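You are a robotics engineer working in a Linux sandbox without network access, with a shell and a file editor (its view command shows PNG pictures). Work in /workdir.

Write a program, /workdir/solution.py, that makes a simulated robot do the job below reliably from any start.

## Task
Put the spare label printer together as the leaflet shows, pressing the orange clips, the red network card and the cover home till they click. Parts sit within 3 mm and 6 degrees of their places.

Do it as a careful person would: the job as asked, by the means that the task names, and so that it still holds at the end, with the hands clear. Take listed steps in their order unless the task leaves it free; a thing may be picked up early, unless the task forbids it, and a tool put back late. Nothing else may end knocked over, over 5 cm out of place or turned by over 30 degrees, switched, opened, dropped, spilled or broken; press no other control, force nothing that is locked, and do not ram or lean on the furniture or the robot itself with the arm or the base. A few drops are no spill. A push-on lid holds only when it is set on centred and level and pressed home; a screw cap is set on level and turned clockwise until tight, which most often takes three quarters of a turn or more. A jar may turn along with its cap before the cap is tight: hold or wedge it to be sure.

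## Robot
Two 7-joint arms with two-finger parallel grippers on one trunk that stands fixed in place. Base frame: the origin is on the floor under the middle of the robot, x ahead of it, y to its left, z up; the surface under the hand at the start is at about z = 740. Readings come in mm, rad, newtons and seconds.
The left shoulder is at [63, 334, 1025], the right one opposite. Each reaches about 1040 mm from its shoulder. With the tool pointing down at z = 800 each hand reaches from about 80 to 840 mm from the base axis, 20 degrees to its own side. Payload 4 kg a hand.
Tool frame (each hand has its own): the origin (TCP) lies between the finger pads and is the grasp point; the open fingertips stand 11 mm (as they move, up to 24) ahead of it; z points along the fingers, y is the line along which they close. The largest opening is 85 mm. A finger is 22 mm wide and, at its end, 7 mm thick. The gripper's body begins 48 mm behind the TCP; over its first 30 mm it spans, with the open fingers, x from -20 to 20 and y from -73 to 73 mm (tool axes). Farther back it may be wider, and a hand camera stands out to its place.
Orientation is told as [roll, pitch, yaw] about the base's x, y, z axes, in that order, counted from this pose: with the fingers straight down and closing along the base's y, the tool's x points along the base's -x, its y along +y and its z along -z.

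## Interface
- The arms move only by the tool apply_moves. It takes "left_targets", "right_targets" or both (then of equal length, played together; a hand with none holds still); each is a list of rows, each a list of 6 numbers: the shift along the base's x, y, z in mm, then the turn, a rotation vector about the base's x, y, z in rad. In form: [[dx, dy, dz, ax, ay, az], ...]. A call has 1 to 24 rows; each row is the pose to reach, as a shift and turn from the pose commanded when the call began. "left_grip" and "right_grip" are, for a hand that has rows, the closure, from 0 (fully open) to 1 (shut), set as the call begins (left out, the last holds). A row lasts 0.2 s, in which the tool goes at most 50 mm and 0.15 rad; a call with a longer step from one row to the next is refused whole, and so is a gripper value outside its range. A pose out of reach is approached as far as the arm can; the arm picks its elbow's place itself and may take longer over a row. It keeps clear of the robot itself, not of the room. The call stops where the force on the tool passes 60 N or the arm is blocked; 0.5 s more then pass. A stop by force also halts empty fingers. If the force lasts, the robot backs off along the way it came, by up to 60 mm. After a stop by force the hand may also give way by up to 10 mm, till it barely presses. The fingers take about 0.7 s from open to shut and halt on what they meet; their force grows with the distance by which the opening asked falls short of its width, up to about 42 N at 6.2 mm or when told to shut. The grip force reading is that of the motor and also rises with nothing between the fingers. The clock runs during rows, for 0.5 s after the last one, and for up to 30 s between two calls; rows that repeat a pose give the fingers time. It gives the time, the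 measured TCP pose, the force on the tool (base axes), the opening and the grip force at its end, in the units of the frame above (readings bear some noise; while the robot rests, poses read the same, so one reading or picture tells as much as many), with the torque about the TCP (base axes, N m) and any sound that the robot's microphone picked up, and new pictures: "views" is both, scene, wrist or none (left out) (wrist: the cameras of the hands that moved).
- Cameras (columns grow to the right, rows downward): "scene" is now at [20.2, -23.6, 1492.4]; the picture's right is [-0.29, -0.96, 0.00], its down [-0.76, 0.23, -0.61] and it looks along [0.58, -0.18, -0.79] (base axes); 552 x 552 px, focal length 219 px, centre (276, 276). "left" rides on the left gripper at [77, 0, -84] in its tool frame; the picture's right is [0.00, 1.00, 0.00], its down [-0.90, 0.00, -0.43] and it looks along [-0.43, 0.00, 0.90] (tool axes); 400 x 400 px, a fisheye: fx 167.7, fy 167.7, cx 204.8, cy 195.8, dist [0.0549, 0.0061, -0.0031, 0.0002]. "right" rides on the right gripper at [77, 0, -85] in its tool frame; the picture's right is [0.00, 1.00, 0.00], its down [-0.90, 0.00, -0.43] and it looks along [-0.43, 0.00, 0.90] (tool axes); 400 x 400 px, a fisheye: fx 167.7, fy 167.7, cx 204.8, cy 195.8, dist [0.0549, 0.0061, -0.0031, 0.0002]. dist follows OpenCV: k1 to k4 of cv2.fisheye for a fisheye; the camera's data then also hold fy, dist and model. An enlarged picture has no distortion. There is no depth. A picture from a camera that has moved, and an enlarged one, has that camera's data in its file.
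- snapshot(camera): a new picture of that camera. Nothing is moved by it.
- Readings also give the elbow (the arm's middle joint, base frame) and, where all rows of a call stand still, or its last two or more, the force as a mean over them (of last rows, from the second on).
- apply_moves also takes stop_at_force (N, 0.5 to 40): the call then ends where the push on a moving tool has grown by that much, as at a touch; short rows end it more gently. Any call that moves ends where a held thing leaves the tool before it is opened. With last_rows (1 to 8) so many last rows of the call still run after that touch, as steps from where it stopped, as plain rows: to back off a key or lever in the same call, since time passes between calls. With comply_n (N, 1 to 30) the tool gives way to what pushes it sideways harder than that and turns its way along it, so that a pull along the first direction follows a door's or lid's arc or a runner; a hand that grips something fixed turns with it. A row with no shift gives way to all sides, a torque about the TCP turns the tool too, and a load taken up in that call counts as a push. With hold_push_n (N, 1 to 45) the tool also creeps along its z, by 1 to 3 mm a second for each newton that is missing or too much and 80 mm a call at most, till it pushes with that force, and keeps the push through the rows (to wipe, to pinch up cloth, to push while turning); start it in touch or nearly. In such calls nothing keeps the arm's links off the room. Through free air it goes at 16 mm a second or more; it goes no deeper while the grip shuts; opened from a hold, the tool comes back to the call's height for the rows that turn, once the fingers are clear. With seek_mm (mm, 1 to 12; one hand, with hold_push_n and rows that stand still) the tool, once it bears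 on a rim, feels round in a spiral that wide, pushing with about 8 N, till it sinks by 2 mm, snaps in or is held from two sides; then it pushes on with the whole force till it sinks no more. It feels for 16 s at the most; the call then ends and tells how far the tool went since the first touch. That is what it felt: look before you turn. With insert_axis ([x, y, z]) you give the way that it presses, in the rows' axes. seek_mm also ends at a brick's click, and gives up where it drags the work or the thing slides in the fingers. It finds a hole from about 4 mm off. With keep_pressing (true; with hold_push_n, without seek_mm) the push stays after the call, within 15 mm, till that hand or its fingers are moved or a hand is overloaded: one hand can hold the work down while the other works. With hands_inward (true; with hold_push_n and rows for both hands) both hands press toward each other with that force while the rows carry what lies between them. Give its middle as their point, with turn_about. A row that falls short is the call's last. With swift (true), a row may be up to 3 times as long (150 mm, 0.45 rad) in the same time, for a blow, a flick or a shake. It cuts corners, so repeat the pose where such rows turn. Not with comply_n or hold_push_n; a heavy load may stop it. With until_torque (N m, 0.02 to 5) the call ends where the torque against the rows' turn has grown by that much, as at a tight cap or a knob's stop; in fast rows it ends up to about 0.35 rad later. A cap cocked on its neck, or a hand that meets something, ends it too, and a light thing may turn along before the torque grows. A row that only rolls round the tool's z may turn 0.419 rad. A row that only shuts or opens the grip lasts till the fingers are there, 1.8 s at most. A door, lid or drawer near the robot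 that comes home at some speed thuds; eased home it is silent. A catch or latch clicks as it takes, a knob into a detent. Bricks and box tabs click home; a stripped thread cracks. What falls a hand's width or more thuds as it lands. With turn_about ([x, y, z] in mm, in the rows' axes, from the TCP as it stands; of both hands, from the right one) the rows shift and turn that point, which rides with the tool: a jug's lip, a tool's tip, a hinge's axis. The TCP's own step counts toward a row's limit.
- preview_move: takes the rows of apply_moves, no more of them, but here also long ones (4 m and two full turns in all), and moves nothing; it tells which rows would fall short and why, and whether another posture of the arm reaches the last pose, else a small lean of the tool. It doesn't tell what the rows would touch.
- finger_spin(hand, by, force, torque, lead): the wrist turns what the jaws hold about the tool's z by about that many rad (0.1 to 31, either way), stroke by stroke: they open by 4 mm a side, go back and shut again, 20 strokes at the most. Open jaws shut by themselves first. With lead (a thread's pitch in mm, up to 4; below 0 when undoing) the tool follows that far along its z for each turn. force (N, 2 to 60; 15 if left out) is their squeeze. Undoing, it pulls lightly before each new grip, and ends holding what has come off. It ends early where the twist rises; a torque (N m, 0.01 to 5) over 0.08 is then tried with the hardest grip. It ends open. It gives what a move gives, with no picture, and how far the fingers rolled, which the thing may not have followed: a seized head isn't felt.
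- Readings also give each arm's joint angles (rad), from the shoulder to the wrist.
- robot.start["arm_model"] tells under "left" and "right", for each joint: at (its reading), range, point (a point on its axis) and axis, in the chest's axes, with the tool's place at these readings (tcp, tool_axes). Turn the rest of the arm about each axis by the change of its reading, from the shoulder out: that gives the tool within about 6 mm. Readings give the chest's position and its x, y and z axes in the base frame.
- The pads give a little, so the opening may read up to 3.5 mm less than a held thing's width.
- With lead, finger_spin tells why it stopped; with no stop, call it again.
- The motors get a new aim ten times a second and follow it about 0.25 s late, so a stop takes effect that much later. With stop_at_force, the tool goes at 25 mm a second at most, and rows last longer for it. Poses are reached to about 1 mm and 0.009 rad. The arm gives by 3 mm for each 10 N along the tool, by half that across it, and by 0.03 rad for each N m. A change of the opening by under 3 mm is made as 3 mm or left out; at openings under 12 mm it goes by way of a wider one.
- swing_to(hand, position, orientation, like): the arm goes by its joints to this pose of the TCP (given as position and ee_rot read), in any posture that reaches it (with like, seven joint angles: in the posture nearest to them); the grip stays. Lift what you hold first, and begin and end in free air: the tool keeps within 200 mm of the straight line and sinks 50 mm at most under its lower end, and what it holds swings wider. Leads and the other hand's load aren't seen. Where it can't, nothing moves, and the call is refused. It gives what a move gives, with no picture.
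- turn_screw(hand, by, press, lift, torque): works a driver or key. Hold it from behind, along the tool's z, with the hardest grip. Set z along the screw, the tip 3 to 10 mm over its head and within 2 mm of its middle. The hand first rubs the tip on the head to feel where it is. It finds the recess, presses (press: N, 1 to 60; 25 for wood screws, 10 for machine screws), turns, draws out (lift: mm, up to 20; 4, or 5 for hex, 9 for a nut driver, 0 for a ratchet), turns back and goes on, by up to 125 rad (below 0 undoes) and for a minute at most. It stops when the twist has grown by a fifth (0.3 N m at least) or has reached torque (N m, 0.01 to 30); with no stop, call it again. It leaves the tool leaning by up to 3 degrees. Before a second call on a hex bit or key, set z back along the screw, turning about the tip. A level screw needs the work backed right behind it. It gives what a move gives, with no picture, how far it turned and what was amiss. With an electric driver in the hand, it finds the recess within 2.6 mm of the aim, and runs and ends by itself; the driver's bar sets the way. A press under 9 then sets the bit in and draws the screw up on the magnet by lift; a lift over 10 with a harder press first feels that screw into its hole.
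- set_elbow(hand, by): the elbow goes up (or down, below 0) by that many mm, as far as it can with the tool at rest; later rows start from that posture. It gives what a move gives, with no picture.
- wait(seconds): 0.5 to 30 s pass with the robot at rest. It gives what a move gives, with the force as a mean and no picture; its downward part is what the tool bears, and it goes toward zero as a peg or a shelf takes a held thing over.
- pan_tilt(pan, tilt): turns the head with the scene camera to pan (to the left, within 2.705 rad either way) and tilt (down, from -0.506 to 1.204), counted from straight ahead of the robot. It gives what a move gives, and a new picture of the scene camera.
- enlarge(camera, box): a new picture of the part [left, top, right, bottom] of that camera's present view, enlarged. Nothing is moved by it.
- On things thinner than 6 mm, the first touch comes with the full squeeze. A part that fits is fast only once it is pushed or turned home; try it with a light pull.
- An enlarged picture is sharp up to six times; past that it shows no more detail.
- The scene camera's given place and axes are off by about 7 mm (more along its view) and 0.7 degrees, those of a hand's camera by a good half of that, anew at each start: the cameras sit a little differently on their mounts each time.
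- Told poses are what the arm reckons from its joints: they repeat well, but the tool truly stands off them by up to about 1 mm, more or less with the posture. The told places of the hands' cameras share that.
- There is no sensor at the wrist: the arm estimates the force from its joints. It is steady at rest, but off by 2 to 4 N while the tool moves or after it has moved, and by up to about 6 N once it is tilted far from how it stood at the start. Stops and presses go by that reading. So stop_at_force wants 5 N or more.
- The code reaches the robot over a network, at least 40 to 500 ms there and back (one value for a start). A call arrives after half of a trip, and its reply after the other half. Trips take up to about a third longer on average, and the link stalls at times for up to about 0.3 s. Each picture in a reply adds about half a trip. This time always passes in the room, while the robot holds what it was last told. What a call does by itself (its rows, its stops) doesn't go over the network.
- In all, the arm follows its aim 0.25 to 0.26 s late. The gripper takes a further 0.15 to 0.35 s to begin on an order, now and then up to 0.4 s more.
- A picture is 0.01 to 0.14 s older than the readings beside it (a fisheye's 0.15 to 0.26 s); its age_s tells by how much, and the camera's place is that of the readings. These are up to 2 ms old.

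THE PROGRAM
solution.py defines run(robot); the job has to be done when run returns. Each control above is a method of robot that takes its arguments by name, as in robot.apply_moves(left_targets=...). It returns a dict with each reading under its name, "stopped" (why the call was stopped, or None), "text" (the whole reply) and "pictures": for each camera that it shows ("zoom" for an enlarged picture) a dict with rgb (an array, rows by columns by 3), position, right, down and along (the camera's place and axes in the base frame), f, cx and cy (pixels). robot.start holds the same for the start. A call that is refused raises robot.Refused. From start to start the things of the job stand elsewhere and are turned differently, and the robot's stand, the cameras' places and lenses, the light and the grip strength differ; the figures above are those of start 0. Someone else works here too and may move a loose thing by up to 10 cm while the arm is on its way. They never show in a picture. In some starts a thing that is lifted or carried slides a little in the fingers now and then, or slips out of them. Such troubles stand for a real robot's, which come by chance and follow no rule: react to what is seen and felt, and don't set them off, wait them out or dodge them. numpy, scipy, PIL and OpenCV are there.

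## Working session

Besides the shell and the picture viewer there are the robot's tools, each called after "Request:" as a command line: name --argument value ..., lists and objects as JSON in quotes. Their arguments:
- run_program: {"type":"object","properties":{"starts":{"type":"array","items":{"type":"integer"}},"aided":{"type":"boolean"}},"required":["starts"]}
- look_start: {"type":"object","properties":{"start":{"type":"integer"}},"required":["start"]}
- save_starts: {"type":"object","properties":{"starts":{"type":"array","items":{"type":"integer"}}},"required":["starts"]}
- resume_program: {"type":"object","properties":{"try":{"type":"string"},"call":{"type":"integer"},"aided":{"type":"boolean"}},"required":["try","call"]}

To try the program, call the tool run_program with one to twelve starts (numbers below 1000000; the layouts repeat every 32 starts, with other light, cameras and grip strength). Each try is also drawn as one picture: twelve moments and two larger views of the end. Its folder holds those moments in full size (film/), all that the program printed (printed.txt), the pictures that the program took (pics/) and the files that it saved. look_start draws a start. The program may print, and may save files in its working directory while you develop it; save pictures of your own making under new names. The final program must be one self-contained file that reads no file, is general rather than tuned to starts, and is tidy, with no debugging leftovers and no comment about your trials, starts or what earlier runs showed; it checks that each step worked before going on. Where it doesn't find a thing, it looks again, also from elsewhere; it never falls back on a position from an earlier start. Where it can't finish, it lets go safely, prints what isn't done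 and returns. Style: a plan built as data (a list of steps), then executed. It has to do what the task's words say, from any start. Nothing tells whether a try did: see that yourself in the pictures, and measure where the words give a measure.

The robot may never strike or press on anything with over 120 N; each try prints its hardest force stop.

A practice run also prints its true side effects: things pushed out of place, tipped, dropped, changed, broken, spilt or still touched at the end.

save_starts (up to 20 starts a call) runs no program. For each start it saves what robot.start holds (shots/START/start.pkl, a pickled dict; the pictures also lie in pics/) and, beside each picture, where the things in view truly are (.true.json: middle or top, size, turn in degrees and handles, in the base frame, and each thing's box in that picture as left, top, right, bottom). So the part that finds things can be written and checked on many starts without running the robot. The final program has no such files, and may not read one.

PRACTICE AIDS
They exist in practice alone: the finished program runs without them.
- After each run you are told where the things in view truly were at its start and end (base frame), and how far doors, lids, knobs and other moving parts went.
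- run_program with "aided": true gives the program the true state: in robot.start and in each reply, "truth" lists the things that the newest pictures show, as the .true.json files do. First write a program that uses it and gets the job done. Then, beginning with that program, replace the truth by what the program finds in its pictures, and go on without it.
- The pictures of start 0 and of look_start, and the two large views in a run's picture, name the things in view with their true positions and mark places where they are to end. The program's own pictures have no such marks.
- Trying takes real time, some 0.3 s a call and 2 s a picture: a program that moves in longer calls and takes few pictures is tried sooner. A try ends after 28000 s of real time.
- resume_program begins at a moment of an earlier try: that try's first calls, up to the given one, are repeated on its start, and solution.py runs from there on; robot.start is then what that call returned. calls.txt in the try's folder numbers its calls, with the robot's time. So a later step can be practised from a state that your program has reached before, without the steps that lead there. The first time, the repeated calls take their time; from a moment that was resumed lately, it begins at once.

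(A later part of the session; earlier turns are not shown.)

```bash
cd /workdir; cat src/c2_kinds.py src/c3_sight.py
```

```text
# ---------------------------------------------------------------------------
# What is known of each kind of thing
# ---------------------------------------------------------------------------
BENCH = 740.0
X, Y, Z = np.eye(3)
HALF_TURN = [np.eye(3), rot_z(180)]
NO_TURN = [np.eye(3)]

# marks: the colours that give it away; rests: which of its axes may point up, the usual one first;
# turns: the turns that leave it the same; grips: (closing axis, spans of the block that the pads may take);
# leans: slants at which it may be let go, to tip over into a rest
Kind = namedtuple("Kind", "name shape marks rests turns grips leans", defaults=([],))
KINDS = {kind.name: kind for kind in (
    Kind("leaflet", LEAFLET, ("pale",), [Z], NO_TURN, []),
    Kind("base", BASE, ("dark", "slate", "pale"), [Z], NO_TURN, []),
    Kind("board", BOARD, ("wood",), [Z], NO_TURN, []),
    Kind("cover", COVER, ("teal",), [Z], HALF_TURN, [(axis, (half(54), half(16), (46, 62))) for axis in (1, 0)]),
    Kind("roll", ROLL, ("pale",), [Z, X], [rot_x(spin) @ flip for spin in range(0, 360, 15) for flip in HALF_TURN],
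         [(0, (half(52), half(40), half(44))), (1, (half(52), half(58), half(8))),
          (2, (half(52), half(8), half(58)))]),
    Kind("guide", GUIDE, ("blue",), [Z, X, (-0.973, 0, -0.231), Y, -Y], NO_TURN,
         [(1, ((-8, -2), half(60), (0, 42))), (1, (half(16), half(60), (0, 12))),
          (0, ((-8, -2), half(50), (16, 54))), (2, ((-8, -2), half(36), (0, 54)))]),
    Kind("card", CARD, ("red",), [X, Z, -Z, Y], HALF_TURN,
         [(axis, (half(12), half(36), (0, 52))) for axis in (1, 0, 2)]),
    Kind("head", HEAD, ("green",), [Z, -Z, (0, 0.577, -0.817), (0, -0.79, -0.613)], NO_TURN,
         [(axis, (half(44), half(16, 5), (6, 21.4))) for axis in (1, 0)] + [(0, (half(60), (-25, 9), (0, 6)))],
         [(0, -0.707, 0.707), (0, -0.866, 0.5)]),
    Kind("clip", CLIP, ("orange",), [Z, -Z, X, Y], HALF_TURN,
         [(axis, (half(20), half(29), (0, 17))) for axis in (0, 1, 2)]),
    Kind("roller", ROLLER, ("dark", "slate"), [Z], NO_TURN, [(1, (half(70), half(16), half(8)))]),
    Kind("battery", BATTERY, ("dark", "slate", "yellow"), [Z, X, Y, -Z], HALF_TURN,
         [(axis, (half(18), half(50), (0, 55.5))) for axis in (1, 0, 2)]),
    Kind("bar", BAR, ("dark", "slate", "pale"), [Z, Y, X], HALF_TURN,
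         [(axis, (half(88), half(10), (0, 28))) for axis in (1, 2)]))}


class Thing:
    """A thing on the bench; seated is the step that put it into the printer."""

    def __init__(self, kind, frame):
        self.kind, self.shape, self.frame = kind, kind.shape, frame
        self.seated, self.left_poses = None, []

    @property
    def middle(self):
        return carry(self.frame, self.shape.middle)


def misfit(kind, a, b):
    """The distance (mm) and angle (degrees) between two poses of a part, its symmetry aside."""
    distance = np.linalg.norm(carry(a, kind.shape.middle) - carry(b, kind.shape.middle))
    if kind.name in ("roller", "roll"):
        along = a[:3, 0] @ b[:3, 0]
        return distance, np.degrees(np.arccos(min(abs(along) if kind.name == "roll" else along, 1)))
    return distance, min(gap(a @ pose(rotation=turn), b)[1] for turn in kind.turns)


def cloud_of(things):
    """Points all over the things."""
    return np.vstack([np.zeros((0, 3))]
                     + [carry(t.frame, np.vstack([t.shape.skin, t.shape.edge_points])) for t in things])


def lowest(shape, frame):
    return (shape.corners @ frame[2, :3]).min() + frame[2, 3]


def upright(up):
    """The smallest turn that brings a direction to point up."""
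    axis = np.cross(up, UP)
    angle = np.arctan2(np.linalg.norm(axis), up[2])
    return rot(angle * (unit(axis) if np.linalg.norm(axis) > 1e-6 else X))


def resting(shape, turn, place, level):
    """The pose with this turn that has the shape's middle over a place and its lowest point at a level."""
    origin = np.r_[place[:2], 0] - turn @ shape.middle
    origin[2] = level - (shape.corners @ turn[2]).min()
    return pose(origin, turn)


# ---------------------------------------------------------------------------
# Colours, and finding things by them
# ---------------------------------------------------------------------------
# Measured against the bench top: hue (degrees), saturation and brightness, then the spreads of
# saturation, of the colour across its hue, and of brightness
COLOURS = {"bench": (-159, 0.27, -0.1, 0.04, 0.025, 0.3), "wood": (-52, 0.37, 0.0, 0.055, 0.035, 0.35),
           "orange": (-52, 0.9, -0.3, 0.25, 0.09, 0.45), "red": (-4, 0.85, -0.4, 0.28, 0.08, 0.4),
           "blue": (138, 0.78, -0.6, 0.18, 0.08, 0.4), "yellow": (-77, 0.85, -0.4, 0.25, 0.15, 0.4),
           "green": (-151, 0.75, -0.4, 0.22, 0.09, 0.4), "teal": (169, 0.54, -0.8, 0.11, 0.05, 0.35),
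           "dark": (170, 0.1, -1.15, 0.13, 0.08, 0.33), "slate": (127, 0.1, -0.6, 0.045, 0.04, 0.3),
           "pale": (-52, 0.01, 0.2, 0.07, 0.06, 0.45)}
DARKS, GREYS = ("dark", "slate"), ("pale", "dark", "slate")
SEEN_AS = {"dark": DARKS, "grey": GREYS, "steel": GREYS, "paper": ("pale", "slate"),
           "sheet": (*GREYS, "teal"), "pane": (*DARKS, "teal"), "bore": (*GREYS, "wood"),
           "pine": ("green",), "skirt": ("orange",), "hand": tuple(COLOURS)}
SURE, LIKELY = 0.42, 0.25
NEUTRAL = np.array([0.25, 0.1])
AREA_LOW, AREA_HIGH, CELL = np.array([200, -1000]), np.array([1100, 300]), 3.0


def looks(colour):
    return SEEN_AS.get(colour, (colour,))


def chroma(logs):
    return logs[..., [0, 2]] - logs[..., 1:2]


def bench_colour(views):
    """The commonest colour (as logarithms) that the views show."""
    logs = np.vstack([view.logs[::6, ::6].reshape(-1, 3) for view in views])
    counts, *edges = np.histogram2d(*chroma(logs).T, bins=60, range=[(-0.75, 0.45), (-0.6, 0.6)])
    greenish = np.where(edges[0][1:, None] < -0.12, cv2.GaussianBlur(counts, (0, 0), 1.0), 0)
    peak = np.unravel_index(greenish.argmax(), counts.shape)
    near = np.linalg.norm(chroma(logs) - [edges[0][peak[0]] + 0.01, edges[1][peak[1]] + 0.01], axis=1) < 0.06
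    return np.median(logs[near], axis=0)


def colour_shares(logs):
    """For each colour, the chance that each pixel has it; the logarithms are counted from the bench's."""
    flat, level = chroma(logs) - NEUTRAL.astype(np.float32), logs.mean(2)
    odds = {}
    for name, (hue, saturation, brightness, *spreads) in COLOURS.items():
        along, across = (flat @ rot_z(hue)[:2, :2].astype(np.float32)).transpose(2, 0, 1)
        misses = (along - saturation, across, level - brightness)
        odds[name] = (1 + sum((m / s) ** 2 for m, s in zip(misses, spreads)) / 8) ** -5.5 / float(np.prod(spreads))
    total = sum(odds.values())
    return {name: (value / total).astype(np.float16) for name, value in odds.items()}


class Patches:
    """A sample of the surface of a shape as one view shows it, with the colours to be expected."""

    def __init__(self, view, shape, frame, screens=(), count=200):
        eye = carry(inv(frame), view.eye)
        chosen = np.flatnonzero((unit(eye - shape.skin) * shape.skin_normals).sum(1) > 0.15)
        share = min(1.0, count / max(len(chosen), 1))
        chosen = np.random.default_rng(0).permutation(chosen)[:count]
        chosen = chosen[~shape.hides(eye, shape.skin[chosen], 0.02)]
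        self.view, self.points, self.colours = view, carry(frame, shape.skin[chosen]), shape.skin_colours[chosen]
        self.areas = shape.skin_normals[chosen] @ frame[:3, :3].T * shape.skin_areas[chosen, None] / share
        self.open = ~view.screened(self.points, screens)

    def agreement(self, shifts):
        """For each shift of the shape, as solid angles: what shows its own colour, what is in view, the whole."""
        points = self.points + shifts[:, None]
        rays, pixels = self.view.eye - points, self.view.project(points)
        whole = (rays * self.areas).sum(2) / (rays ** 2).sum(2) ** 1.5
        seen = whole * self.open * self.view.shows(pixels)
        good = np.zeros(len(shifts))
        for colour in np.unique(self.colours):
            mine = self.colours == colour
            good += (sample(self.view.coloured(looks(colour)), pixels[:, mine]) * seen[:, mine]).sum(1)
        return good, seen.sum(1), whole.sum(1)


def coverage(views, shape, frame, screens):
    """Over all the views: how much of the shape shows its own colours, how much is in view, and the whole."""
    return np.sum([Patches(v, shape, frame, screens, 500).agreement(np.zeros((1, 3))) for v in views], 0)[:, 0]


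def likeness(views, shape, frame, screens, least):
    """The share of the shape's surface that shows its own colours; less if under the least share is in view."""
    good, seen, whole = coverage(views, shape, frame, screens)
    return float(good / max(seen, least * whole / len(views), 1e-9))


def apartness(views, shape, frame, screens):
    """The share of the rim round the shape that shows bare bench or board, where no known thing is."""
    bare, count = 40.0, 50.0
    for view in views:
        reach = int(5 * view.focal / np.linalg.norm(view.eye - carry(frame, shape.middle))) + 3
        own = [(shape, frame)]
        rim = silhouettes(view, own, reach) & ~silhouettes(view, [*own, *view.screens, *screens], 3)
        bare, count = bare + view.coloured(("bench", "wood"))[rim].sum(), count + rim.sum()
    return float(bare / count)


def lattice(reach, first=X, second=Y, count=7):
    ticks = np.linspace(-reach, reach, count)
    return (ticks[:, None, None] * first + ticks[None, :, None] * second).reshape(-1, 3)


def best_shift(views, shape, frame, shifts, screens=()):
    """The shift with which the shape best covers its colours, as (merit, pose)."""
    good, seen, _ = np.sum([Patches(v, shape, frame, screens).agreement(shifts) for v in views], axis=0)
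    merit = good - (1 + (shape.radius / 150) ** 2) * (seen - good)
    return merit.max(), shifted(frame, shifts[merit.argmax()])


def screens_of(things):
    """The things that may hide another, as (shape, pose) pairs."""
    return [(thing.shape, thing.frame) for thing in things if thing.kind.name != "board"]


def silhouettes(view, screens, margin=2, colours=COLOURS):
    """Which pixels the (shape, pose) pairs cover with parts that may look like these colours."""
    mask = np.zeros(view.rgb.shape[:2], np.uint8)
    for shape, frame in screens:
        for prism in shape.prisms:
            local = carry(inv(view.frame) @ frame, prism.corners)
            if local[:, 2].max() > 10 and set(looks(prism.colour)) & set(colours):
                pixels = np.clip(view.pixels(local), -2e4, 2e4).round().astype(np.int32)
                cv2.fillConvexPoly(mask, cv2.convexHull(pixels), 1)
    return cv2.dilate(mask, np.ones((2 * margin + 1,) * 2, np.uint8)) > 0


def from_above(view, image, level):
    """An image of the view, laid out on the bench's grid at this height."""
    cells = np.array([[0, CELL, AREA_LOW[0]], [CELL, 0, AREA_LOW[1]], [0, 0, level], [0, 0, 1]])
    lens = np.array([[view.focal, 0, view.centre[0]], [0, view.focal, view.centre[1]], [0, 0, 1]])
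    size = ((AREA_HIGH - AREA_LOW) / CELL).astype(int)[::-1]
    return cv2.warpPerspective(image, lens @ inv(view.frame)[:3] @ cells, tuple(size),
                               flags=cv2.INTER_LINEAR | cv2.WARP_INVERSE_MAP)


def bench_extent(views):
    """The cells of the grid that lie on the bench top."""
    green = np.max([from_above(view, view.coloured(("bench",)), BENCH) for view in views], axis=0) > 0.7
    cells = cv2.findNonZero(cv2.erode(green.astype(np.uint8), np.ones((7, 7), np.uint8)))
    return cv2.fillConvexPoly(np.zeros(green.shape, np.uint8), cv2.convexHull(cells), 1) > 0


def seeds(kind, views, known, area, storeys):
    """Points over the area where the kind's colours show apart from the known things, likeliest first.

    Each storey is a list of heights that are judged together.
    """
    if not views:
        return []
    extent = np.sort(kind.shape.high - kind.shape.low)
    layers = []
    for view in views:
        open_pixels = (~silhouettes(view, view.screens + screens_of(known), 2, kind.marks)).astype(np.float32)
        layers.append(cv2.blur(np.dstack([view.coloured(kind.marks) * open_pixels, open_pixels]), (3, 3)))
    area = area & (AREA_LOW[0] + CELL * np.arange(len(area))[:, None] > 650 * (kind.name == "leaflet"))

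    def warmth(height):
        votes = sum(from_above(view, layer, BENCH + height) for view, layer in zip(views, layers))
        return cv2.GaussianBlur((area * votes[..., 0] / (votes[..., 1] + 0.3)) ** 2, (0, 0), extent[1] / 4 / CELL)

    heat = np.dstack([sum(map(warmth, heights)) for heights in storeys])
    span = int(extent[2] / CELL) | 1
    peaks = np.argwhere((heat == ndimage.maximum_filter(heat, (span, span, 7))) & (heat > 0.02))
    return [np.r_[AREA_LOW + CELL * peak[:2], BENCH + storeys[peak[2]][0]]
            for peak in sorted(peaks, key=lambda p: -heat[tuple(p)])]


def best_views(views, shape, place, screens, count):
    """The views that show most of what may stand at a place."""
    points = place + lattice(0.6 * shape.radius, count=5)
    shown = np.array([(v.shows(v.project(points)) & ~v.screened(points, screens)).mean() for v in views])
    merit = shown / np.sqrt([np.linalg.norm(v.eye - place) for v in views])
    return [views[i] for i in np.argsort(-merit)[:count] if shown[i] > 0.4 * shown.max()]


def neighbours(things, place, reach):
    return [t for t in things if np.linalg.norm((t.middle - place)[:2]) < t.shape.radius + reach]


def support_level(place, known):
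    """The height of what a thing at this place stands on."""
    for thing in known:
        top = {"board": 7.0, "base": FLOOR}.get(thing.kind.name)
        if top and np.all(np.abs(carry(inv(thing.frame), np.r_[place[:2], BENCH])[:2]) < thing.shape.high[:2]):
            return BENCH + top
    return BENCH


def guesses(kind, views, place, level, rests, screens):
    """The poses about a place that best cover the kind's colours."""
    shape, found = kind.shape, []
    for up in rests:
        turn = upright(up)
        twofold = any(np.allclose(turn @ same @ turn.T, rot_z(180), atol=0.01) for same in kind.turns)
        yaws = range(-120, -59, 10) if kind.name == "leaflet" else range(0, 180 if twofold else 360, 15)
        ring = [best_shift(views, shape, resting(shape, rot_z(yaw) @ turn, place, level),
                           lattice(0.5 * shape.radius), screens) for yaw in yaws]
        found += [here for i, here in enumerate(ring) if here[0] >= max(ring[i - 1][0], ring[(i + 1) % len(ring)][0])]
    for _, frame in sorted(found, key=lambda item: -item[0])[:2 + len(rests)]:
        for step in (6.0, 2.0, 0.7)[:2 + (shape.radius > 100)]:
            turned = [nudged(frame, carry(frame, shape.middle), np.r_[0, 0, 0, 0, 0, k * step]) for k in (-1, 0, 1)]
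            _, frame = best_of(best_shift(views, shape, f, lattice(step / 36 * shape.radius), screens) for f in turned)
        yield frame


def judge(views, shape, frame, freedom, widths, screens, least=0.6, leeway=0.0, **how):
    """Fit a pose to the edges; gives a score (0 to 1) for edges and colours together, and the pose.

    The leeway is the share of the score that is kept where a sheen washes out all colour.
    """
    frame, support = fit(views, shape, frame, freedom, widths, screens, **how)
    return support * (leeway + (1 - leeway) * likeness(views, shape, frame, screens, least)), frame


def best_of(fits):
    return max(fits, key=lambda item: item[0])


def lying(level):
    """The freedom of a thing that rests at this level; ribs and walls may raise it, the bench top doesn't."""
    return ON_BENCH + np.r_[0, 0, 0.6 * (level > BENCH), 0, 0, 0]


def laid_flat(kind, frame, level):
    """The nearest pose in which the thing rests at the level."""
    ups = [turn @ up for up in kind.rests for turn in kind.turns]
    turn = upright(frame[:3, :3] @ max(ups, key=lambda up: frame[2, :3] @ up)) @ frame[:3, :3]
    return resting(kind.shape, turn, carry(frame, kind.shape.middle), level)


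def squared(kind, frame):
    """The pose of a round part with the spin about its axis taken out."""
    if kind.name in ("roller", "roll") and abs(frame[2, 0]) < 0.9:
        return frame @ pose(rotation=upright(unit(frame[2, :3] * [0, 1, 1])).T)
    return frame


def distinct(kind, found):
    """The finds, the best first, without those that lie in a better one."""
    kept = []
    for score, frame in sorted(found, key=lambda item: -item[0]):
        if all(misfit(kind, frame, other)[0] > 15 for _, other in kept):
            kept.append((score, frame))
    return kept


def plausibility(kind, frame, known):
    """Less than 1 for a pose that reaches into other things, or that nothing holds up."""
    above = lowest(kind.shape, frame) - BENCH
    apart = kind.shape.distance(carry(inv(frame), cloud_of(neighbours(known, frame[:3, 3], 150)))).min(initial=99)
    at_rest = above < 3 and gap(frame, laid_flat(kind, frame, BENCH))[1] < 12
    return 1.0 if not kind.grips or (min(above, apart) > -3 and (at_rest or apart < 4)) else 0.55


def likeliest(kind, fits, views, known, screens):
    """The best of the fits, once it is weighed how each stands among the other things."""
    least = 0.5 * best_of(fits)[0]
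    return best_of((score * apartness(views, kind.shape, frame, screens) * plausibility(kind, frame, known),
                    squared(kind, frame)) for score, frame in fits if score >= least)


def search(kind, views, known, area, rests, wanted=1):
    """What looks like the kind at rest, as (score, pose), the best first."""
    found = []
    heights = [height for height in (6, 18, 34) if height < np.max(kind.shape.high - kind.shape.low)]
    for *place, _ in seeds(kind, views, known, area, [heights])[:10]:
        if sum(score > SURE for score, _ in found) >= wanted:
            break
        level = support_level(place, known)
        middle = np.r_[place, level + 10]
        screens = screens_of(neighbours(known, middle, kind.shape.radius + 70))
        chosen = best_views(views, kind.shape, middle, screens, 4 if kind.grips else 8)
        if chosen:
            look = functools.partial(judge, chosen, kind.shape, freedom=lying(level), screens=screens, leeway=0.2)
            widths = (*(w for w in (16.0, 12.0, 8.0, 4.0) if w < kind.shape.radius / 15), *MEDIUM)
            fits = [look(frame, widths=widths) for frame in guesses(kind, chosen, place, level, rests, screens)]
            if kind.grips and best_of(fits)[0] > 0.18:
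                fits += [look(laid_flat(kind, other, level), widths=widths)
                         for other in look_alikes(kind, best_of(fits)[1]) for widths in (COARSE, MEDIUM)]
            found = distinct(kind, found + [likeliest(kind, fits, chosen, known, screens)])
    return found


def changes(view, earlier):
    """The view with its colours faded wherever it looks as in an earlier one from the same place."""
    pixels = np.indices(view.rgb.shape[:2]).T.swapaxes(0, 1)[..., ::-1]
    before = sample(earlier.logs, earlier.project(view.ground(pixels, BENCH + 30)))
    around = np.ones((3, 3), np.uint8)
    excess = np.maximum(view.logs - cv2.dilate(before, around), cv2.erode(before, around) - view.logs).max(2)
    faded = copy.copy(view)
    faded.weight, faded.sums = np.clip(cv2.GaussianBlur(excess, (0, 0), 1.0) / 0.12, 0.1, 1), {}
    return faded


@functools.lru_cache(maxsize=None)
def attitudes(name):
    """Turns about 25 degrees apart that leave no way of lying untried."""
    same = KINDS[name].turns + [rot_x(spin) for spin in range(0, 360, 15) if name == "roller"]
    kept, taken = [], np.zeros((0, 9))
    for turn in Rotation.random(4000, random_state=0).as_matrix():
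        if np.all(taken @ turn.ravel() < 1 + 2 * np.cos(np.radians(25))):
            kept.append(turn)
            taken = np.vstack([taken, (turn @ same).reshape(-1, 9)])
    return kept


def block(reach, count):
    return np.array(list(itertools.product(np.linspace(-reach, reach, count), repeat=3)))


@functools.lru_cache(maxsize=None)
def mix_ups(name):
    """The turns, none of them a symmetry, after which a part fills about the same box."""
    kind = KINDS[name]
    extent, kept = kind.shape.high - kind.shape.low, [np.eye(3)]
    same = kind.turns + [rot_x(spin) for spin in (90, 180, 270) if name == "roller"]
    for turn in Rotation.create_group("O").as_matrix():
        if np.abs(np.abs(turn) @ extent - extent).max() < 7 and not any(
                np.allclose(turn, other @ alike, atol=0.01) for other in kept for alike in same):
            kept.append(turn)
    return kept


def look_alikes(kind, frame):
    """The pose, and the poses that it may be mistaken for."""
    return [frame @ pose(kind.shape.middle - turn @ kind.shape.middle, turn) for turn in mix_ups(kind.name)]


def tumbled_guesses(kind, views, place, screens):
    """The poses about a place, any way up, that best cover the kind's colours."""
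    shape = kind.shape
    tried = [best_shift(views, shape, pose(place - turn @ shape.middle, turn), block(0.35 * shape.radius, 5))
             for turn in attitudes(kind.name)]
    for _, frame in sorted(tried, key=lambda item: -item[0])[:10]:
        for step in (12, 8, 5, 3):
            turned = [nudged(frame, carry(frame, shape.middle), np.r_[0, 0, 0, step * axis])
                      for axis in (0 * X, X, -X, Y, -Y, Z, -Z)]
            _, frame = best_of(best_shift(views, shape, f, block(step / 80 * shape.radius, 3), screens) for f in turned)
        yield frame


def search_tumbled(kind, views, clues, known, places):
    """What looks like the kind lying any way up at the places, as (score, pose); the clues are views to guess by."""
    found = []
    for place in places:
        screens = screens_of(neighbours(known, place, kind.shape.radius + 70))
        chosen, telling = (best_views(some, kind.shape, place, screens, 4) for some in (views, clues))
        if chosen and telling:
            look = functools.partial(judge, chosen, kind.shape, freedom=ANY_WAY, screens=screens, leeway=0.2)
            fits = [look(frame, widths=COARSE) for frame in tumbled_guesses(kind, telling, place, screens)]
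            fits += [look(other, widths=widths)
                     for other in look_alikes(kind, best_of(fits)[1]) for widths in (COARSE, MEDIUM)]
            score, frame = likeliest(kind, fits, chosen, known, screens)
            found.append((0.9 * score, frame))
            if score > SURE:
                break
    return found


def clutter_in(views, known, area):
    """Points that no view shows to be free, where some view shows what is none of the known things."""
    points = []
    layers = []
    for view in views:
        bare = view.coloured(("bench",)) > 0.5
        strange = ~bare & ~silhouettes(view, view.screens + [(t.shape, t.frame) for t in known], 6)
        layers.append(np.dstack([bare, strange]).astype(np.float32))
    for height in range(3, 40, 6):
        bare, strange = np.max([from_above(v, layer, BENCH + height) for v, layer in zip(views, layers)], 0).T > 0.7
        taken = cv2.morphologyEx((strange & ~bare & area.T).astype(np.uint8), cv2.MORPH_OPEN, np.ones((3, 3)))
        cells = np.argwhere(taken.T)
        points.append(np.c_[AREA_LOW + CELL * cells, np.full(len(cells), BENCH + height)])
    return np.vstack(points)
```

```bash
cd /workdir; cat src/d_arm.py src/e_plan.py
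```

```text
# ---------------------------------------------------------------------------
# One arm with its gripper and camera
# ---------------------------------------------------------------------------
FULL_OPENING = 85.0
ROW_MM, ROW_RAD = 45.0, 0.14


class Trouble(Exception):
    """A step went wrong; the message says what was seen or felt."""


class Arm:
    def __init__(self, robot, side):
        self.robot, self.side = robot, side
        self.reading = robot.start
        self.sounds, self.moved = "", False
        self.mount = np.eye(4)
        self.wide_picture = robot.start["pictures"][side]
        self.bench, self.load = None, None
        self.camera_on_tool = inv(self.tool) @ View(self.wide_picture).told
        model = robot.start["arm_model"][side]
        points = np.array(model["point"] + [model["tcp"]]) + robot.start["chest position"]
        self.shoulder = np.r_[points[0, :2], points[1, 2]]
        self.lengths = np.linalg.norm(np.diff(points[[1, 3, 5, 7]], axis=0), axis=1)
        self.limits = np.array(model["range"])
        self.signs, turned = np.zeros(7), np.eye(3)
        for joint, (axis, angle) in enumerate(zip(np.array(model["axis"]), model["at"])):
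            self.signs[joint] = np.sign((turned.T @ axis)[1 if joint % 2 else 2])
            turned = rot(axis * angle) @ turned
        self.tool_at_zero = turned.T @ self.tool[:3, :3]

    # -- readings ----------------------------------------------------------
    @property
    def tool(self):
        turn = Rotation.from_euler("xyz", self.reading[self.side + "_ee_rot"]).as_matrix()
        return pose(self.reading[self.side + "_position"], turn @ HAND_DOWN)

    @property
    def opening(self):
        return self.reading[self.side + "_opening"]

    def call(self, control, **arguments):
        self.reading, self.moved = getattr(self.robot, control)(**arguments), control != "wait"
        self.sounds += str(self.reading.get("heard", ""))
        if "left the tool" in (self.reading["stopped"] or "") and self.load:
            raise Trouble(f"the {self.load.thing.kind.name} slipped out of the fingers")
        return self.reading["stopped"]

    # -- reach ---------------------------------------------------------------
    def posture(self, tools):
        """Joint angles, elbow up, for an array of tool poses; NaN where the wrist is too far."""
        upper, fore, hand = self.lengths
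        wrist = tools[:, :3, 3] - hand * tools[:, :3, 2] - self.shoulder
        span = np.linalg.norm(wrist, axis=1)
        with np.errstate(invalid="ignore"):
            elbow = np.arccos((span ** 2 - upper ** 2 - fore ** 2) / (2 * upper * fore))
        swing = np.arctan2(wrist[:, 1], wrist[:, 0])
        lean = np.arccos(wrist[:, 2] / span) - np.arctan2(fore * np.sin(elbow), upper + fore * np.cos(elbow))
        forearm = Rotation.from_euler("ZY", np.c_[swing, np.nan_to_num(lean + elbow)]).as_matrix()
        rest = forearm.transpose(0, 2, 1) @ tools[:, :3, :3] @ self.tool_at_zero.T
        return self.signs * np.c_[swing, lean, 0 * swing, elbow, np.arctan2(rest[:, 1, 2], rest[:, 0, 2]),
                                  np.arccos(np.clip(rest[:, 2, 2], -1, 1)), np.arctan2(rest[:, 2, 1], -rest[:, 2, 0])]

    def ease(self, tools):
        """How far (rad) the joints stay inside their comfortable range; negative out of reach."""
        joints = self.posture(np.reshape(tools, (-1, 4, 4)))
        room = np.minimum(joints - self.limits[:, 0], self.limits[:, 1] - joints) - [1, 0.2, 0, 0.15, 1.2, 0.1, 0.25]
        room[:, 5] = np.minimum(room[:, 5], np.abs(joints[:, 5]) - 0.15)
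        return np.nan_to_num(room.min(1), nan=-1.0)

    def polar(self, tool):
        """A pose as bearing, radius and height about the shoulder, the hand's lean, and its spin."""
        offset = tool[:3, 3] - self.shoulder
        bearing = heading(offset)
        local = rot_z(-bearing) @ tool[:3, :3]
        axis = np.cross(-UP, local[:, 2])
        lean = unit(axis) * np.arctan2(np.linalg.norm(axis), -local[2, 2])
        spin = heading(rot(-lean) @ local[:, 0])
        joint = np.degrees(self.posture(tool[None])[0, 6] * self.signs[6])
        if abs(spin + joint) > 180:
            spin -= 360 * np.sign(spin + joint)
        return np.r_[bearing, np.hypot(*offset[:2]), tool[2, 3], lean[:2], spin]

    def from_polar(self, numbers):
        bearing, radius, height, lean_x, lean_y, spin = numbers
        turn = rot_z(bearing) @ rot([lean_x, lean_y, 0]) @ rot_z(spin + 180) @ HAND_DOWN
        return pose(rot_z(bearing) @ [radius, 0, height] + self.shoulder * [1, 1, 0], turn)

    def arc(self, start, end):
        """Poses from start to end round the shoulder, the wrist turning the way that its stops allow."""
        a, b = self.polar(start), self.polar(end)
        length = np.abs(b - a) @ [0.2, 0.02, 0.02, 7, 7, 0.13]
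        return [self.from_polar(a + (b - a) * share) for share in np.linspace(0, 1, int(length) + 3)[1:]]

    # -- moves -----------------------------------------------------------------
    def follow(self, path, step=ROW_MM, turn=ROW_RAD, rest=1, **options):
        """Move the tool through the poses; gives the reason if it was stopped."""
        poses = [self.tool]
        for target in path:
            start = poses[-1]
            distance, angle = gap(start, target)
            count = max(1, int(np.ceil(max(distance / step, np.radians(angle) / turn))))
            poses += [between(start, target, (i + 1) / count) for i in range(count)]
        poses += [poses[-1]] * rest
        for first in range(0, len(poses) - 1, 24):
            origin = poses[first]
            rows = [np.r_[p[:3, 3] - origin[:3, 3], rotvec(p[:3, :3] @ origin[:3, :3].T)].tolist()
                    for p in poses[first + 1:first + 25]]
            stopped = self.call("apply_moves", **{self.side + "_targets": rows}, **options)
            if stopped:
                return stopped
        return None

    def swing(self, tool):
        angles = Rotation.from_matrix(tool[:3, :3] @ HAND_DOWN).as_euler("xyz")
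        return self.call("swing_to", hand=self.side, position=tool[:3, 3].tolist(), orientation=angles.tolist(),
                         like=self.posture(tool[None])[0].tolist())

    def set_fingers(self, opening):
        closure = float(np.clip(1 - opening / FULL_OPENING, 0, 1))
        return self.call("apply_moves", **{self.side + "_targets": [[0.0] * 6], self.side + "_grip": closure})

    def press(self, force, **options):
        """Push straight down with this force."""
        return self.call("apply_moves", **{self.side + "_targets": [[0.0] * 6] * 12},
                         hold_push_n=force, insert_axis=[0, 0, -1], **options)

    # -- camera ----------------------------------------------------------------
    def enlarge(self, frame_box):
        """An enlarged picture, taken at rest; the camera's place is reckoned from the tool's."""
        if self.moved:
            self.call("wait", seconds=0.5)
        reply = self.robot.enlarge(camera=self.side, box=list(map(float, frame_box)))
        self.sounds += str(reply.get("heard", ""))
        view = View(reply["pictures"]["zoom"], self.mount)
        view.told[:3, 3] = carry(self.tool, self.camera_on_tool[:3, 3])
        view.tool, view.bench = self.tool, self.bench
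        view.screens = [(hand_shape(round(self.opening), False), self.tool)]
        return view

    def pixels_of(self, points, tool=None):
        """Where points fall in the camera's wide picture, with the tool here or at the given pose."""
        camera = (self.tool if tool is None else tool) @ self.camera_on_tool @ self.mount
        return View(self.wide_picture).pixels(carry(inv(camera), points))

    def close_up(self, points, margin=6):
        """An enlarged picture that holds the points."""
        pixels = self.pixels_of(points)
        low = np.clip(pixels.min(0) - margin, 35, 310)
        high = np.clip(pixels.max(0) + margin, low + 30, 350)
        return self.enlarge([*low, *high])


# ---------------------------------------------------------------------------
# Choosing grasps, places and routes
# ---------------------------------------------------------------------------
BACK_OFF = 70.0
CRUISE = BENCH + 78
LEAST_ROOM = 0.7
STEEPEST = 62.0
RELAY_COST = 8.0

# tool: the tool's pose in the part's frame; skew: how it is turned from that until the fingers have squared the part;
# openings: for coming in to take it, and for letting it go
Move = namedtuple("Move", "cost arm tool skew width openings goal")


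def clearance(shape, frame, cloud, limit=10.0):
    """The room between a shape and the cloud or the bench, up to a limit."""
    corners = carry(frame, shape.corners)
    near = cloud
    for axis in (2, 0, 1):
        near = near[np.abs(near[:, axis] - corners[:, axis].min() - np.ptp(corners[:, axis]) / 2)
                    < np.ptp(corners[:, axis]) / 2 + limit]
    near = carry(inv(frame), near)
    near = near[np.all((near > shape.low - limit) & (near < shape.high + limit), axis=1)]
    return min(shape.distance(near).min(initial=limit), corners[:, 2].min() - BENCH)


def backed(tool, distance=BACK_OFF):
    return tool @ pose((0, 0, -distance))


@functools.lru_cache(maxsize=None)
def grasps_of(name):
    """The ways to take a part: tool poses in its frame, widths, the middles of the pads' contact, and costs."""
    kind, rows = KINDS[name], []
    for axis, spans in kind.grips:
        width, closing = spans[axis][1] - spans[axis][0], np.eye(3)[axis]
        face = np.array(list(itertools.product(*(
            [np.mean(span)] if i == axis else np.arange(span[0] + 0.5, span[1]) for i, span in enumerate(spans)))))
        for angle in range(0, 360, 15):
            along = rot(np.radians(angle) * closing) @ np.eye(3)[axis - 1]
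            turn = np.c_[np.cross(closing, along), closing, along]
            across, middle, depth = (face @ turn).T
            for bite, offset in itertools.product(np.r_[4:16, 16:43:2], range(-16, 17, 4)):
                tip, side = depth.min() + bite, across.mean() + offset
                touched = face[(np.abs(across - side) < 11) & (depth < tip) & (depth > tip - 37)]
                if len(touched) > 40:
                    tool = pose(turn @ [side, middle[0], tip - fingertip(width)], turn)
                    cost = 250 / len(touched) + 0.03 * abs(offset) + 0.04 * max(bite - 22, 0)
                    rows += [(tool @ pose(rotation=flip), width, touched.mean(0), cost) for flip in HALF_TURN]
    return [np.array(column) for column in zip(*rows)]


def finger_room(tool, width, own, others, slacks):
    """The best (room, opening) for fingers that come and go along the tool and rise with the part."""
    closed = hand_shape(round(width))
    most = min(clearance(closed, tool, others), 6)
    if most <= LEAST_ROOM:
        return most, width
    best, both = (0.0, width), np.vstack([own, others])
    for slack in slacks:
        opening = min(round(width + 2 * slack), round(FULL_OPENING))
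        room = min(most, 0.8 * slack)
        for distance in (0, 12, 28, 48, BACK_OFF):
            if room > max(best[0], LEAST_ROOM):
                room = min(room, clearance(hand_shape(opening), backed(tool, distance), both))
        best = max(best, (room, opening))
    for rise in (15, 40, BACK_OFF):
        if best[0] > LEAST_ROOM:
            best = min(best, (clearance(closed, shifted(tool, rise * UP), others), best[1]))
    return best


def handiness(arm, tools):
    """The cost of working at these tool poses; infinite where the arm can't come in and lift."""
    raised = tools.copy()
    raised[:, 2, 3] += BACK_OFF
    ease = np.min([arm.ease(frames) for frames in (tools, backed(tools), raised)], axis=0)
    return np.where(ease > 0, 3 * np.maximum(0.3 - ease, 0), np.inf)


def stance(kind, frames, per_degree=0.02, steepest=STEEPEST):
    """For part poses by grasps: the cost of the hand's lean, of its nearness to the bench, and of the lever."""
    tools, widths, centres, _ = grasps_of(kind.name)
    levers, heights = centres - kind.shape.middle, np.einsum("fi,gij->fgj", frames[:, 2], tools)
    lean = np.degrees(np.arccos(np.clip(-heights[..., 2], -1, 1)))
    lever = np.sqrt(np.maximum((levers ** 2).sum(1) - (frames[:, 2, :3] @ levers.T) ** 2, 0))
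    room = heights[..., 3] - BENCH
    for width in np.unique(widths):
        corners = hand_shape(round(width)).corners
        room[:, widths == width] += [(row @ corners.T).min(1) for row in heights[:, widths == width, :3]]
    cost = per_degree * lean + 0.05 * lever + 4 / np.clip(room, 0.1, 6) - 4 / 6
    return np.where((lean < steepest) & (room > 1.2), cost, np.inf)


def best_move(arm, thing, goals, goal_costs, others, failed, fitting=False, skew=0):
    """The best way for an arm to carry a thing to one of the goal poses, or None; failed tool poses are shunned."""
    tools, widths, _, costs = grasps_of(thing.kind.name)
    slacks, skew = (12, 9, 7) if skew else (9, 6, 3.5), pose(rotation=rot_z(skew))
    takes = thing.frame @ tools @ skew
    costs = costs + stance(thing.kind, thing.frame[None])[0]
    for tool in failed:
        costs += 4 * (np.abs(takes - tool)[:, :3] < [0.2, 0.2, 0.2, 6]).all((1, 2))
    usable = np.flatnonzero(np.isfinite(costs))
    costs[usable] += handiness(arm, takes[usable])
    _, firsts, alike = np.unique(goals[:, 2].round(3), axis=0, return_index=True, return_inverse=True)
    put_costs = stance(thing.kind, goals[firsts], *(0.1, 20) * fitting)
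    bounds = costs + np.min([row + goal_costs[alike.ravel() == i].min() for i, row in enumerate(put_costs)], axis=0)
    points, best = cloud_of([Thing(thing.kind, np.eye(4))]), Move(np.inf, *[None] * 6)
    close = others[np.linalg.norm(others - thing.middle, axis=1) < thing.shape.radius + 45]
    for index in np.argsort(bounds)[:2500]:
        if bounds[index] + 1 >= best.cost:
            break
        tool, take, width, taking = tools[index], takes[index], widths[index], None
        if clearance(hand_shape(round(width)), take, close, 1) <= LEAST_ROOM:
            continue
        totals = costs[index] + put_costs[alike.ravel(), index] + goal_costs + handiness(arm, goals @ tool)
        for choice in np.argsort(totals)[:3]:
            cost, goal = totals[choice], goals[choice]
            if cost + 1 >= best.cost or (taking and taking[0] <= LEAST_ROOM):
                break
            room, release = finger_room(goal @ tool, width, carry(goal, points), others, (5, 2.5))
            cost += 2 / room if room > LEAST_ROOM else np.inf
            if cost + 0.5 < best.cost:
                taking = taking or finger_room(take, width, carry(thing.frame, points), others, slacks)
                cost += 3 / taking[0] if taking[0] > LEAST_ROOM else np.inf
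                if cost < best.cost:
                    best = Move(cost, arm, tool, skew, width, (taking[1], release), goal)
    return best if best.arm else None


def within_reach(arm, tool):
    """The pose, drawn toward the shoulder if it is too far."""
    wrist = backed(tool, arm.lengths[2])[:3, 3] - arm.shoulder
    spare = np.sqrt(max((0.99 * arm.lengths[:2].sum()) ** 2 - wrist[2] ** 2, 0)) - np.linalg.norm(wrist[:2])
    return shifted(tool, unit(wrist * [1, 1, 0]) * min(spare, 0))


def route(arm, target, cloud, load=None):
    """Poses that lead to the target, over and round what stands on the bench; load is (shape, pose in the tool)."""
    bodies = [(hand_shape(round(arm.opening)), np.eye(4))] + [load] * (load is not None)

    def room(tool):
        return min(clearance(shape, tool @ place, cloud, 15) for shape, place in bodies)

    def raised(tool, extra, inward):
        rise = max(CRUISE + extra - min(lowest(shape, tool @ place) for shape, place in bodies), 0)
        return within_reach(arm, shifted(tool, rise * UP + inward * unit((arm.shoulder - tool[:3, 3]) * [1, 1, 0])))

    needed = min(room(arm.tool), room(target), 14) - 1
    for inward, extra in itertools.product((0, 60, 140), (0, 30, 60, 110)):
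        start, end = raised(arm.tool, extra, 0), raised(target, extra, 0)
        middle = arm.arc(raised(start, extra, inward), raised(end, extra, inward))
        path = [start, raised(start, extra, inward), *(raised(tool, extra, 0) for tool in middle), end, target]
        if all(room(between(a, b, share)) > needed for a, b in zip([arm.tool] + path, path)
               for share in np.linspace(1, 0, int(gap(a, b)[0] / 30) + 1, endpoint=False)):
            return path
    raise Trouble("there is no free way for the hand")


@functools.lru_cache(maxsize=None)
def ways_on(name):
    """Each way to set a part down, as: its pose when let go and once at rest, grasps to go on with, and their costs.

    The costs are those of all the moves that remain until the part is held upright.
    """
    kind = KINDS[name]
    tools, _, _, costs = grasps_of(name)
    ups = [*kind.rests, *kind.leans] + [-up for up in kind.rests if up[2] == 0 and len(kind.turns) > 1]
    downs = np.array([resting(kind.shape, upright(np.array(up)), (0, 0), BENCH) for up in ups])
    rests = np.array([laid_flat(kind, frame, BENCH) for frame in downs])
    putting, taking = stance(kind, downs), costs + stance(kind, rests)
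    onward = fitting = stance(kind, pose((0, 0, BENCH + 40))[None], 0.1, 20)[0]
    for _ in range(3):
        onward = np.minimum(fitting, RELAY_COST + (putting + (taking + onward).min(1, keepdims=True)).min(0))
    ways = []
    for down, rest, totals in zip(downs, rests, taking + onward):
        order = np.argsort(totals)[:max(np.isfinite(totals).sum(), 1)]
        chosen = order[np.unique(tools[order, :3, :3].round(2) + 0.0, axis=0, return_index=True)[1]]
        ways.append((down, rest, tools[chosen], totals[chosen]))
    return ways


def resting_goals(thing, area, cloud, arm):
    """Free poses in which to leave a thing for this arm to go on with, and their costs."""
    inland = cv2.erode(area.astype(np.uint8), np.ones((45, 45), np.uint8), borderValue=0)
    places = AREA_LOW + CELL * 10 * np.argwhere(inland[::10, ::10])
    room = cKDTree(cloud[:, :2]).query(places)[0] - thing.shape.radius
    places, room = places[room > 15], room[room > 15]
    if not len(places):
        raise Trouble("the bench has no free place")
    costs = (np.linalg.norm(places - thing.middle[:2], axis=1) / 500 + 40 / np.minimum(room, 90)
             + (np.linalg.norm(places - arm.shoulder[:2], axis=1) / 120 - 4) ** 2)
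    chosen = np.argsort(costs)[:20]
    spots = np.array([pose(np.r_[places[i], 0], rot_z(yaw)) for i in chosen for yaw in range(0, 360, 30)])
    goals, totals = [], []
    for down, rest, tools, onward in ways_on(thing.kind.name):
        handy = handiness(arm, (spots[:, None] @ rest @ tools).reshape(-1, 4, 4)).reshape(len(spots), -1)
        repeats = sum(np.einsum("gij,ij->g", (spots @ rest)[:, :3, :3], left[:3, :3]) > 2.8
                      for left in thing.left_poses + [thing.frame])
        goals.append(spots @ down)
        totals.append(np.repeat(costs[chosen], 12) + np.minimum((handy + onward).min(1), 60) + RELAY_COST * repeats)
    return np.vstack(goals), np.hstack(totals)
```

```bash
cd /workdir; cat src/f_cell.py
```

```text
# ---------------------------------------------------------------------------
# The bench: what stands where, as seen by the right hand's camera
# ---------------------------------------------------------------------------
# Poses about the shoulder (see Arm.polar), and the parts of the picture that are enlarged at each
SURVEY = ([(bearing, 315, 1035, 0, 0, 0) for bearing in (-45, -10, 25, 60)]
          + [(bearing, 495, 1035, 0, 0, 0) for bearing in (51, 28, 5, -18, -41)]
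          + [(bearing, 595, 1020, 0, -0.42, 0) for bearing in (-32, -8, 14, 29, 44)])
TILES = ((80, 75, 220, 215), (190, 75, 330, 215))
PARKED = {"left": (10, 380, 1050, 0, 0, 0), "right": (-35, 380, 1050, 0, 0, 0)}
# How a held part may have moved: across, between the pads and downward, then its turns about these
STAYING = (0.5, 0.5, 0.02, 0.1, 0.5, 0.5)
SINKING = (0.02, 0.5, 5, 0.1, 0.5, 0.5)
SLIDING = (5, 0.5, 5, 0.3, 8, 0.5)

# place: the part's pose in the printer; sink: how far it goes in between close walls;
# catch: for a part that clicks home, how far above its place it bears before it is pressed
Step = namedtuple("Step", "label kind place sink catch", defaults=(0,))
# place: the part's pose in the tool's frame
Load = namedtuple("Load", "thing place width")


class Bench:
    def __init__(self, arm, counts):
        self.arm, self.counts = arm, counts
        self.things, self.clutter, self.area = [], np.zeros((0, 3)), None
        self.base, self.doubts = None, Counter()
        # the latest pictures round the base, and the latest in which nothing lay astray in it
        self.round_views, self.tidy_views = [], []

    def require(self, score, least, complaint):
        """Complain of a poor fit; where the same doubt keeps coming up, a somewhat poorer one will do."""
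        if score < least * (1 - 0.1 * min(self.doubts[complaint], 3)):
            self.doubts[complaint] += 1
            raise Trouble(complaint)

    def cloud(self, without=None):
        return np.vstack([self.clutter, cloud_of([t for t in self.things if t is not without])])

    def screens(self, thing):
        return screens_of([t for t in neighbours(self.things, thing.middle, thing.shape.radius + 70) if t is not thing])

    def loose(self, name):
        return [t for t in self.things if t.kind.name == name and not t.seated]

    def move_base(self, frame):
        change, self.base.frame = frame @ inv(self.base.frame), frame
        for thing in self.things:
            if thing.seated:
                thing.frame = change @ thing.frame

    def travel(self, arm, target):
        held = arm.load and arm.load.thing
        stopped = arm.follow(route(arm, target, self.cloud(held), held and (held.shape, arm.load.place)))
        if stopped or gap(arm.tool, target)[0] > 6:
            raise Trouble(f"the {arm.side} hand did not get there ({stopped})")

    # -- looking over everything -------------------------------------------------
    def survey(self, doubted=None):
        """Look over the whole bench; parts of the doubted kind are searched for afresh, in every attitude."""
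        arm, views = self.arm, []
        for numbers in SURVEY:
            self.travel(arm, arm.from_polar(numbers))
            views += [arm.enlarge(tile) for tile in TILES]
        arm.bench = bench_colour(views)
        for view in views:
            view.bench = arm.bench
        self.area = bench_extent(views)
        self.find_base(views)
        self.calibrate(views)
        fresh = [changes(view, before) for view, before in zip(self.round_views, self.tidy_views)]
        self.tidy_views = self.tidy_views or self.round_views
        views += self.round_views
        for thing in [t for t in self.things if not t.seated and t is not self.base]:
            if thing.kind.name == doubted or not self.confirm(thing, views):
                self.things.remove(thing)
        for kind in KINDS.values():
            self.find(kind, views, fresh, kind.name == doubted)
        for thing in [t for t in self.things if t.seated and self.unseated(t)]:
            print(f"{thing.seated.label}: it has been knocked out of its place")
            self.things.remove(thing)
            self.find(thing.kind, views, fresh, True)
        self.clutter = clutter_in(views, self.things, self.area)

    def unseated(self, thing):
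        """Tells whether a part that lies loose in the printer is seen to have left its place."""
        views, screens = self.round_views, self.screens(thing)
        _, seen, whole = coverage(views, thing.shape, thing.frame, screens)
        if thing.seated.catch or seen < 0.4 * whole:
            return False
        score, _ = judge(views, thing.shape, thing.frame, (0.5,) * 6, FINE, screens, 0.2, 0.4)
        other, frame = judge(views, thing.shape, thing.frame, (3, 3, 5, 5, 5, 3), COARSE, screens, 0.2, 0.4)
        note("audit %.2f" % other, thing, score, frame)
        distance, angle = misfit(thing.kind, frame, thing.frame)
        return score < 0.33 or (other > 1.25 * score and (distance > 2.5 or angle > 5))

    def confirm(self, thing, views):
        """Tells whether a thing is still about where it was, and fixes its pose if so."""
        screens = self.screens(thing)
        chosen = best_views(views, thing.shape, thing.middle, screens, 4)
        score, frame = judge(chosen, thing.shape, thing.frame, ON_BENCH, COARSE, screens) if chosen else (0, None)
        if score > 0.35 and thing is not self.base:
            thing.frame = frame
        return score > 0.35

    def find_base(self, views):
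        if self.base and self.confirm(self.base, views):
            return
        leaflet = [Thing(KINDS["leaflet"], f) for _, f in search(KINDS["leaflet"], views, [], self.area, [Z])[:1]]
        found = search(KINDS["base"], views, leaflet, self.area, [Z])
        if not found:
            raise Trouble("the printer's base is not in view")
        if not self.base:
            self.base = Thing(KINDS["base"], found[0][1])
            self.things.append(self.base)
        self.move_base(found[0][1])

    def look_round(self):
        """Pictures of the base from four sides."""
        arm, views = self.arm, []
        numbers = arm.polar(pose(self.base.frame[:3, 3] + 180 * UP, HAND_DOWN))
        for spin in (-135, -45, 45, 135):
            self.travel(arm, within_reach(arm, arm.from_polar(np.r_[numbers[:5], spin]) @ pose(-25 * X)))
            views.append(arm.close_up(carry(self.base.frame, BASE.corners), 4))
        self.round_views = views
        return views

    def calibrate(self, others):
        """Fix both the base's pose and how the camera sits on the hand."""
        seeing = [v for v in others if v.shows(v.project(carry(self.base.frame, BASE.skin[::20]))).mean() > 0.6]
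        frame, mount, support = fit_mount(self.look_round() + seeing, BASE, self.base.frame, self.arm.mount,
                                          (6, 4, 3, 2, 1.5, 1, 0.7, 0.5, 0.4), self.screens(self.base))
        note("calibrate", self.base, support, frame)
        self.require(support, 0.4, "the printer's base does not fit its pictures")
        self.arm.mount = mount
        for view in others:
            view.mount = mount
        self.move_base(frame)

    def find(self, kind, views, fresh, doubted):
        """Add what is missing of a kind: first as it is set out, then on any side, then lying anyhow."""
        wanted = self.counts.get(kind.name, 1) - sum(thing.kind is kind for thing in self.things)
        enough, found = SURE if doubted else 0.3, []
        ways = [lambda: search(kind, views, self.things, self.area, kind.rests[:1], wanted)]
        if kind.grips:
            storeys = [[height] for height in range(6, 100, 6)]
            ways += [lambda: search(kind, views, self.things, self.area, kind.rests, wanted),
                     lambda: search_tumbled(kind, views, fresh, self.things,
                                            seeds(kind, fresh, [], self.area, storeys)[:3]),
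                     lambda: search_tumbled(kind, views, views, self.things,
                                            seeds(kind, views, self.things, self.area, storeys)[:4])]
        for way in ways:
            if sum(score > enough for score, _ in found) < wanted:
                found = distinct(kind, found + way())
                note("find %s %s" % (kind.name, [round(float(s), 2) for s, _ in found]), None, 0, None)
        self.things += [Thing(kind, frame) for score, frame in found[:wanted] if score > LIKELY]

    # -- close looks -------------------------------------------------------------
    def sight(self, thing, views):
        """Fix a resting thing's pose from where the hand is now, and from the views taken on its way here."""
        kind, level = thing.kind, support_level(thing.middle, self.things)
        views.append(self.arm.close_up(carry(thing.frame, thing.shape.corners), 12))
        look = functools.partial(judge, views, thing.shape, screens=self.screens(thing), least=0.3, leeway=0.5)
        score, frame = best_of(look(thing.frame, lying(level), widths) for widths in (FINE, COARSE))
        if score < 0.62:
            freedom = (4, 4, 4 if len(views) > 1 else 0.01, 5, 5, 5)
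            free = best_of(look(f, freedom, COARSE) for f in look_alikes(kind, frame) + [thing.frame])
            flat = look(laid_flat(kind, free[1], level), lying(level), COARSE)
            possible = lowest(thing.shape, free[1]) > BENCH - 2
            score, frame = best_of([(score, frame), (flat[0] / 1.1, flat[1]),
                                    (possible * free[0] / 1.25, squared(kind, free[1]))])
        note("sight", thing, score, frame)
        self.require(score, 0.38, f"the {kind.name} is not where it was")
        thing.frame = frame

    def sight_base(self, near):
        """Fix the base's pose by its edges round a point."""
        view = self.arm.close_up(near + lattice(60, count=2), 0)
        frame, support = fit([view], BASE, self.base.frame, (1.5, 1.5, 0.3, 0.05, 0.05, 0.3), MEDIUM,
                             self.screens(self.base), pivot=near)
        note("base", self.base, support, frame)
        self.require(support, 0.4, "the printer is not where it was")
        self.move_base(frame)

    def sight_load(self):
        """Fix how the held thing lies in the fingers."""
        arm = self.arm
        thing, place, _ = arm.load
        view = arm.close_up(carry(arm.tool @ place, thing.shape.corners), 12)
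        tool = view.tool
        thing.frame = tool @ place
        closing = tool[:3, 1]
        down = unit(closing * closing[2] - UP + 0.01 * tool[:3, 2])
        axes = np.c_[np.cross(closing, down), closing, down]
        look = functools.partial(judge, [view], thing.shape, screens=self.screens(thing), least=0.1, leeway=0.5,
                                 axes=axes, pivot=carry(tool, [0, 0, fingertip(arm.opening) - 6]))
        score, frame = kept = best_of(look(thing.frame, STAYING, w) for w in (FINE, MEDIUM))
        sunk = best_of(look(thing.frame, SINKING, w) for w in (FINE, MEDIUM, COARSE))
        if sunk[0] > 1.15 * score or (sunk[0] > 0.92 * score and (sunk[1] - thing.frame)[:3, 3] @ down > 1.6):
            score, frame = sunk
        slid = best_of(look(f, SLIDING, w) for f in (thing.frame, frame) for w in (FINE, COARSE))
        if max(score, slid[0]) < 0.45:
            turned = [nudged(thing.frame, tool[:3, 3], np.r_[0, 0, 0, 0, angle, 0], axes) for angle in range(-60, 61, 10)]
            shifts = lattice(15, axes[:, 0], down, 9)
            far = best_of(look(best_shift([view], thing.shape, f, shifts)[1], SLIDING, COARSE) for f in turned)
            slid = best_of([slid, (far[0] / 1.15, far[1])])
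        if slid[0] > 1.35 * score:
            score, frame = slid
        note("load %.2f %.2f %.2f" % (kept[0], sunk[0], slid[0]), thing, score, frame, tool)
        self.require(score, 0.35, f"the {thing.kind.name} is not seen in the fingers")
        thing.frame, arm.load = frame, arm.load._replace(place=inv(tool) @ frame)

    def inspect(self, thing, place):
        """Look at a part in the printer from four sides; tells whether it sits in its place."""
        views = self.look_round()
        frame, support = fit(views, BASE, self.base.frame, (3, 3, 0.3, 0.05, 0.05, 2), (3.0, *MEDIUM),
                             self.screens(self.base))
        note("round", self.base, support, frame)
        self.require(support, 0.4, "the printer is not where it was")
        self.move_base(frame)
        thing.frame = home = self.base.frame @ place
        look = functools.partial(judge, views, thing.shape, home, screens=self.screens(thing), least=0.2, leeway=0.4)
        score, frame = look((1, 1, 1, 1, 1, 1), FINE)
        other = best_of(look((3, 3, 5, 5, 5, 3), widths) for widths in (FINE, COARSE))
        note("check %.2f" % other[0], thing, score, frame, home)
        if score < 0.5:
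            score, frame = best_of([(score, frame), (other[0] / 1.25, other[1])])
        if score < 0.33:
            raise Trouble(f"the {thing.kind.name} is not seen in its place")
        distance, angle = misfit(thing.kind, frame, home)
        if distance > 2.5 or angle > 5:
            thing.frame = frame
            return False
        self.tidy_views = views
        return True
```

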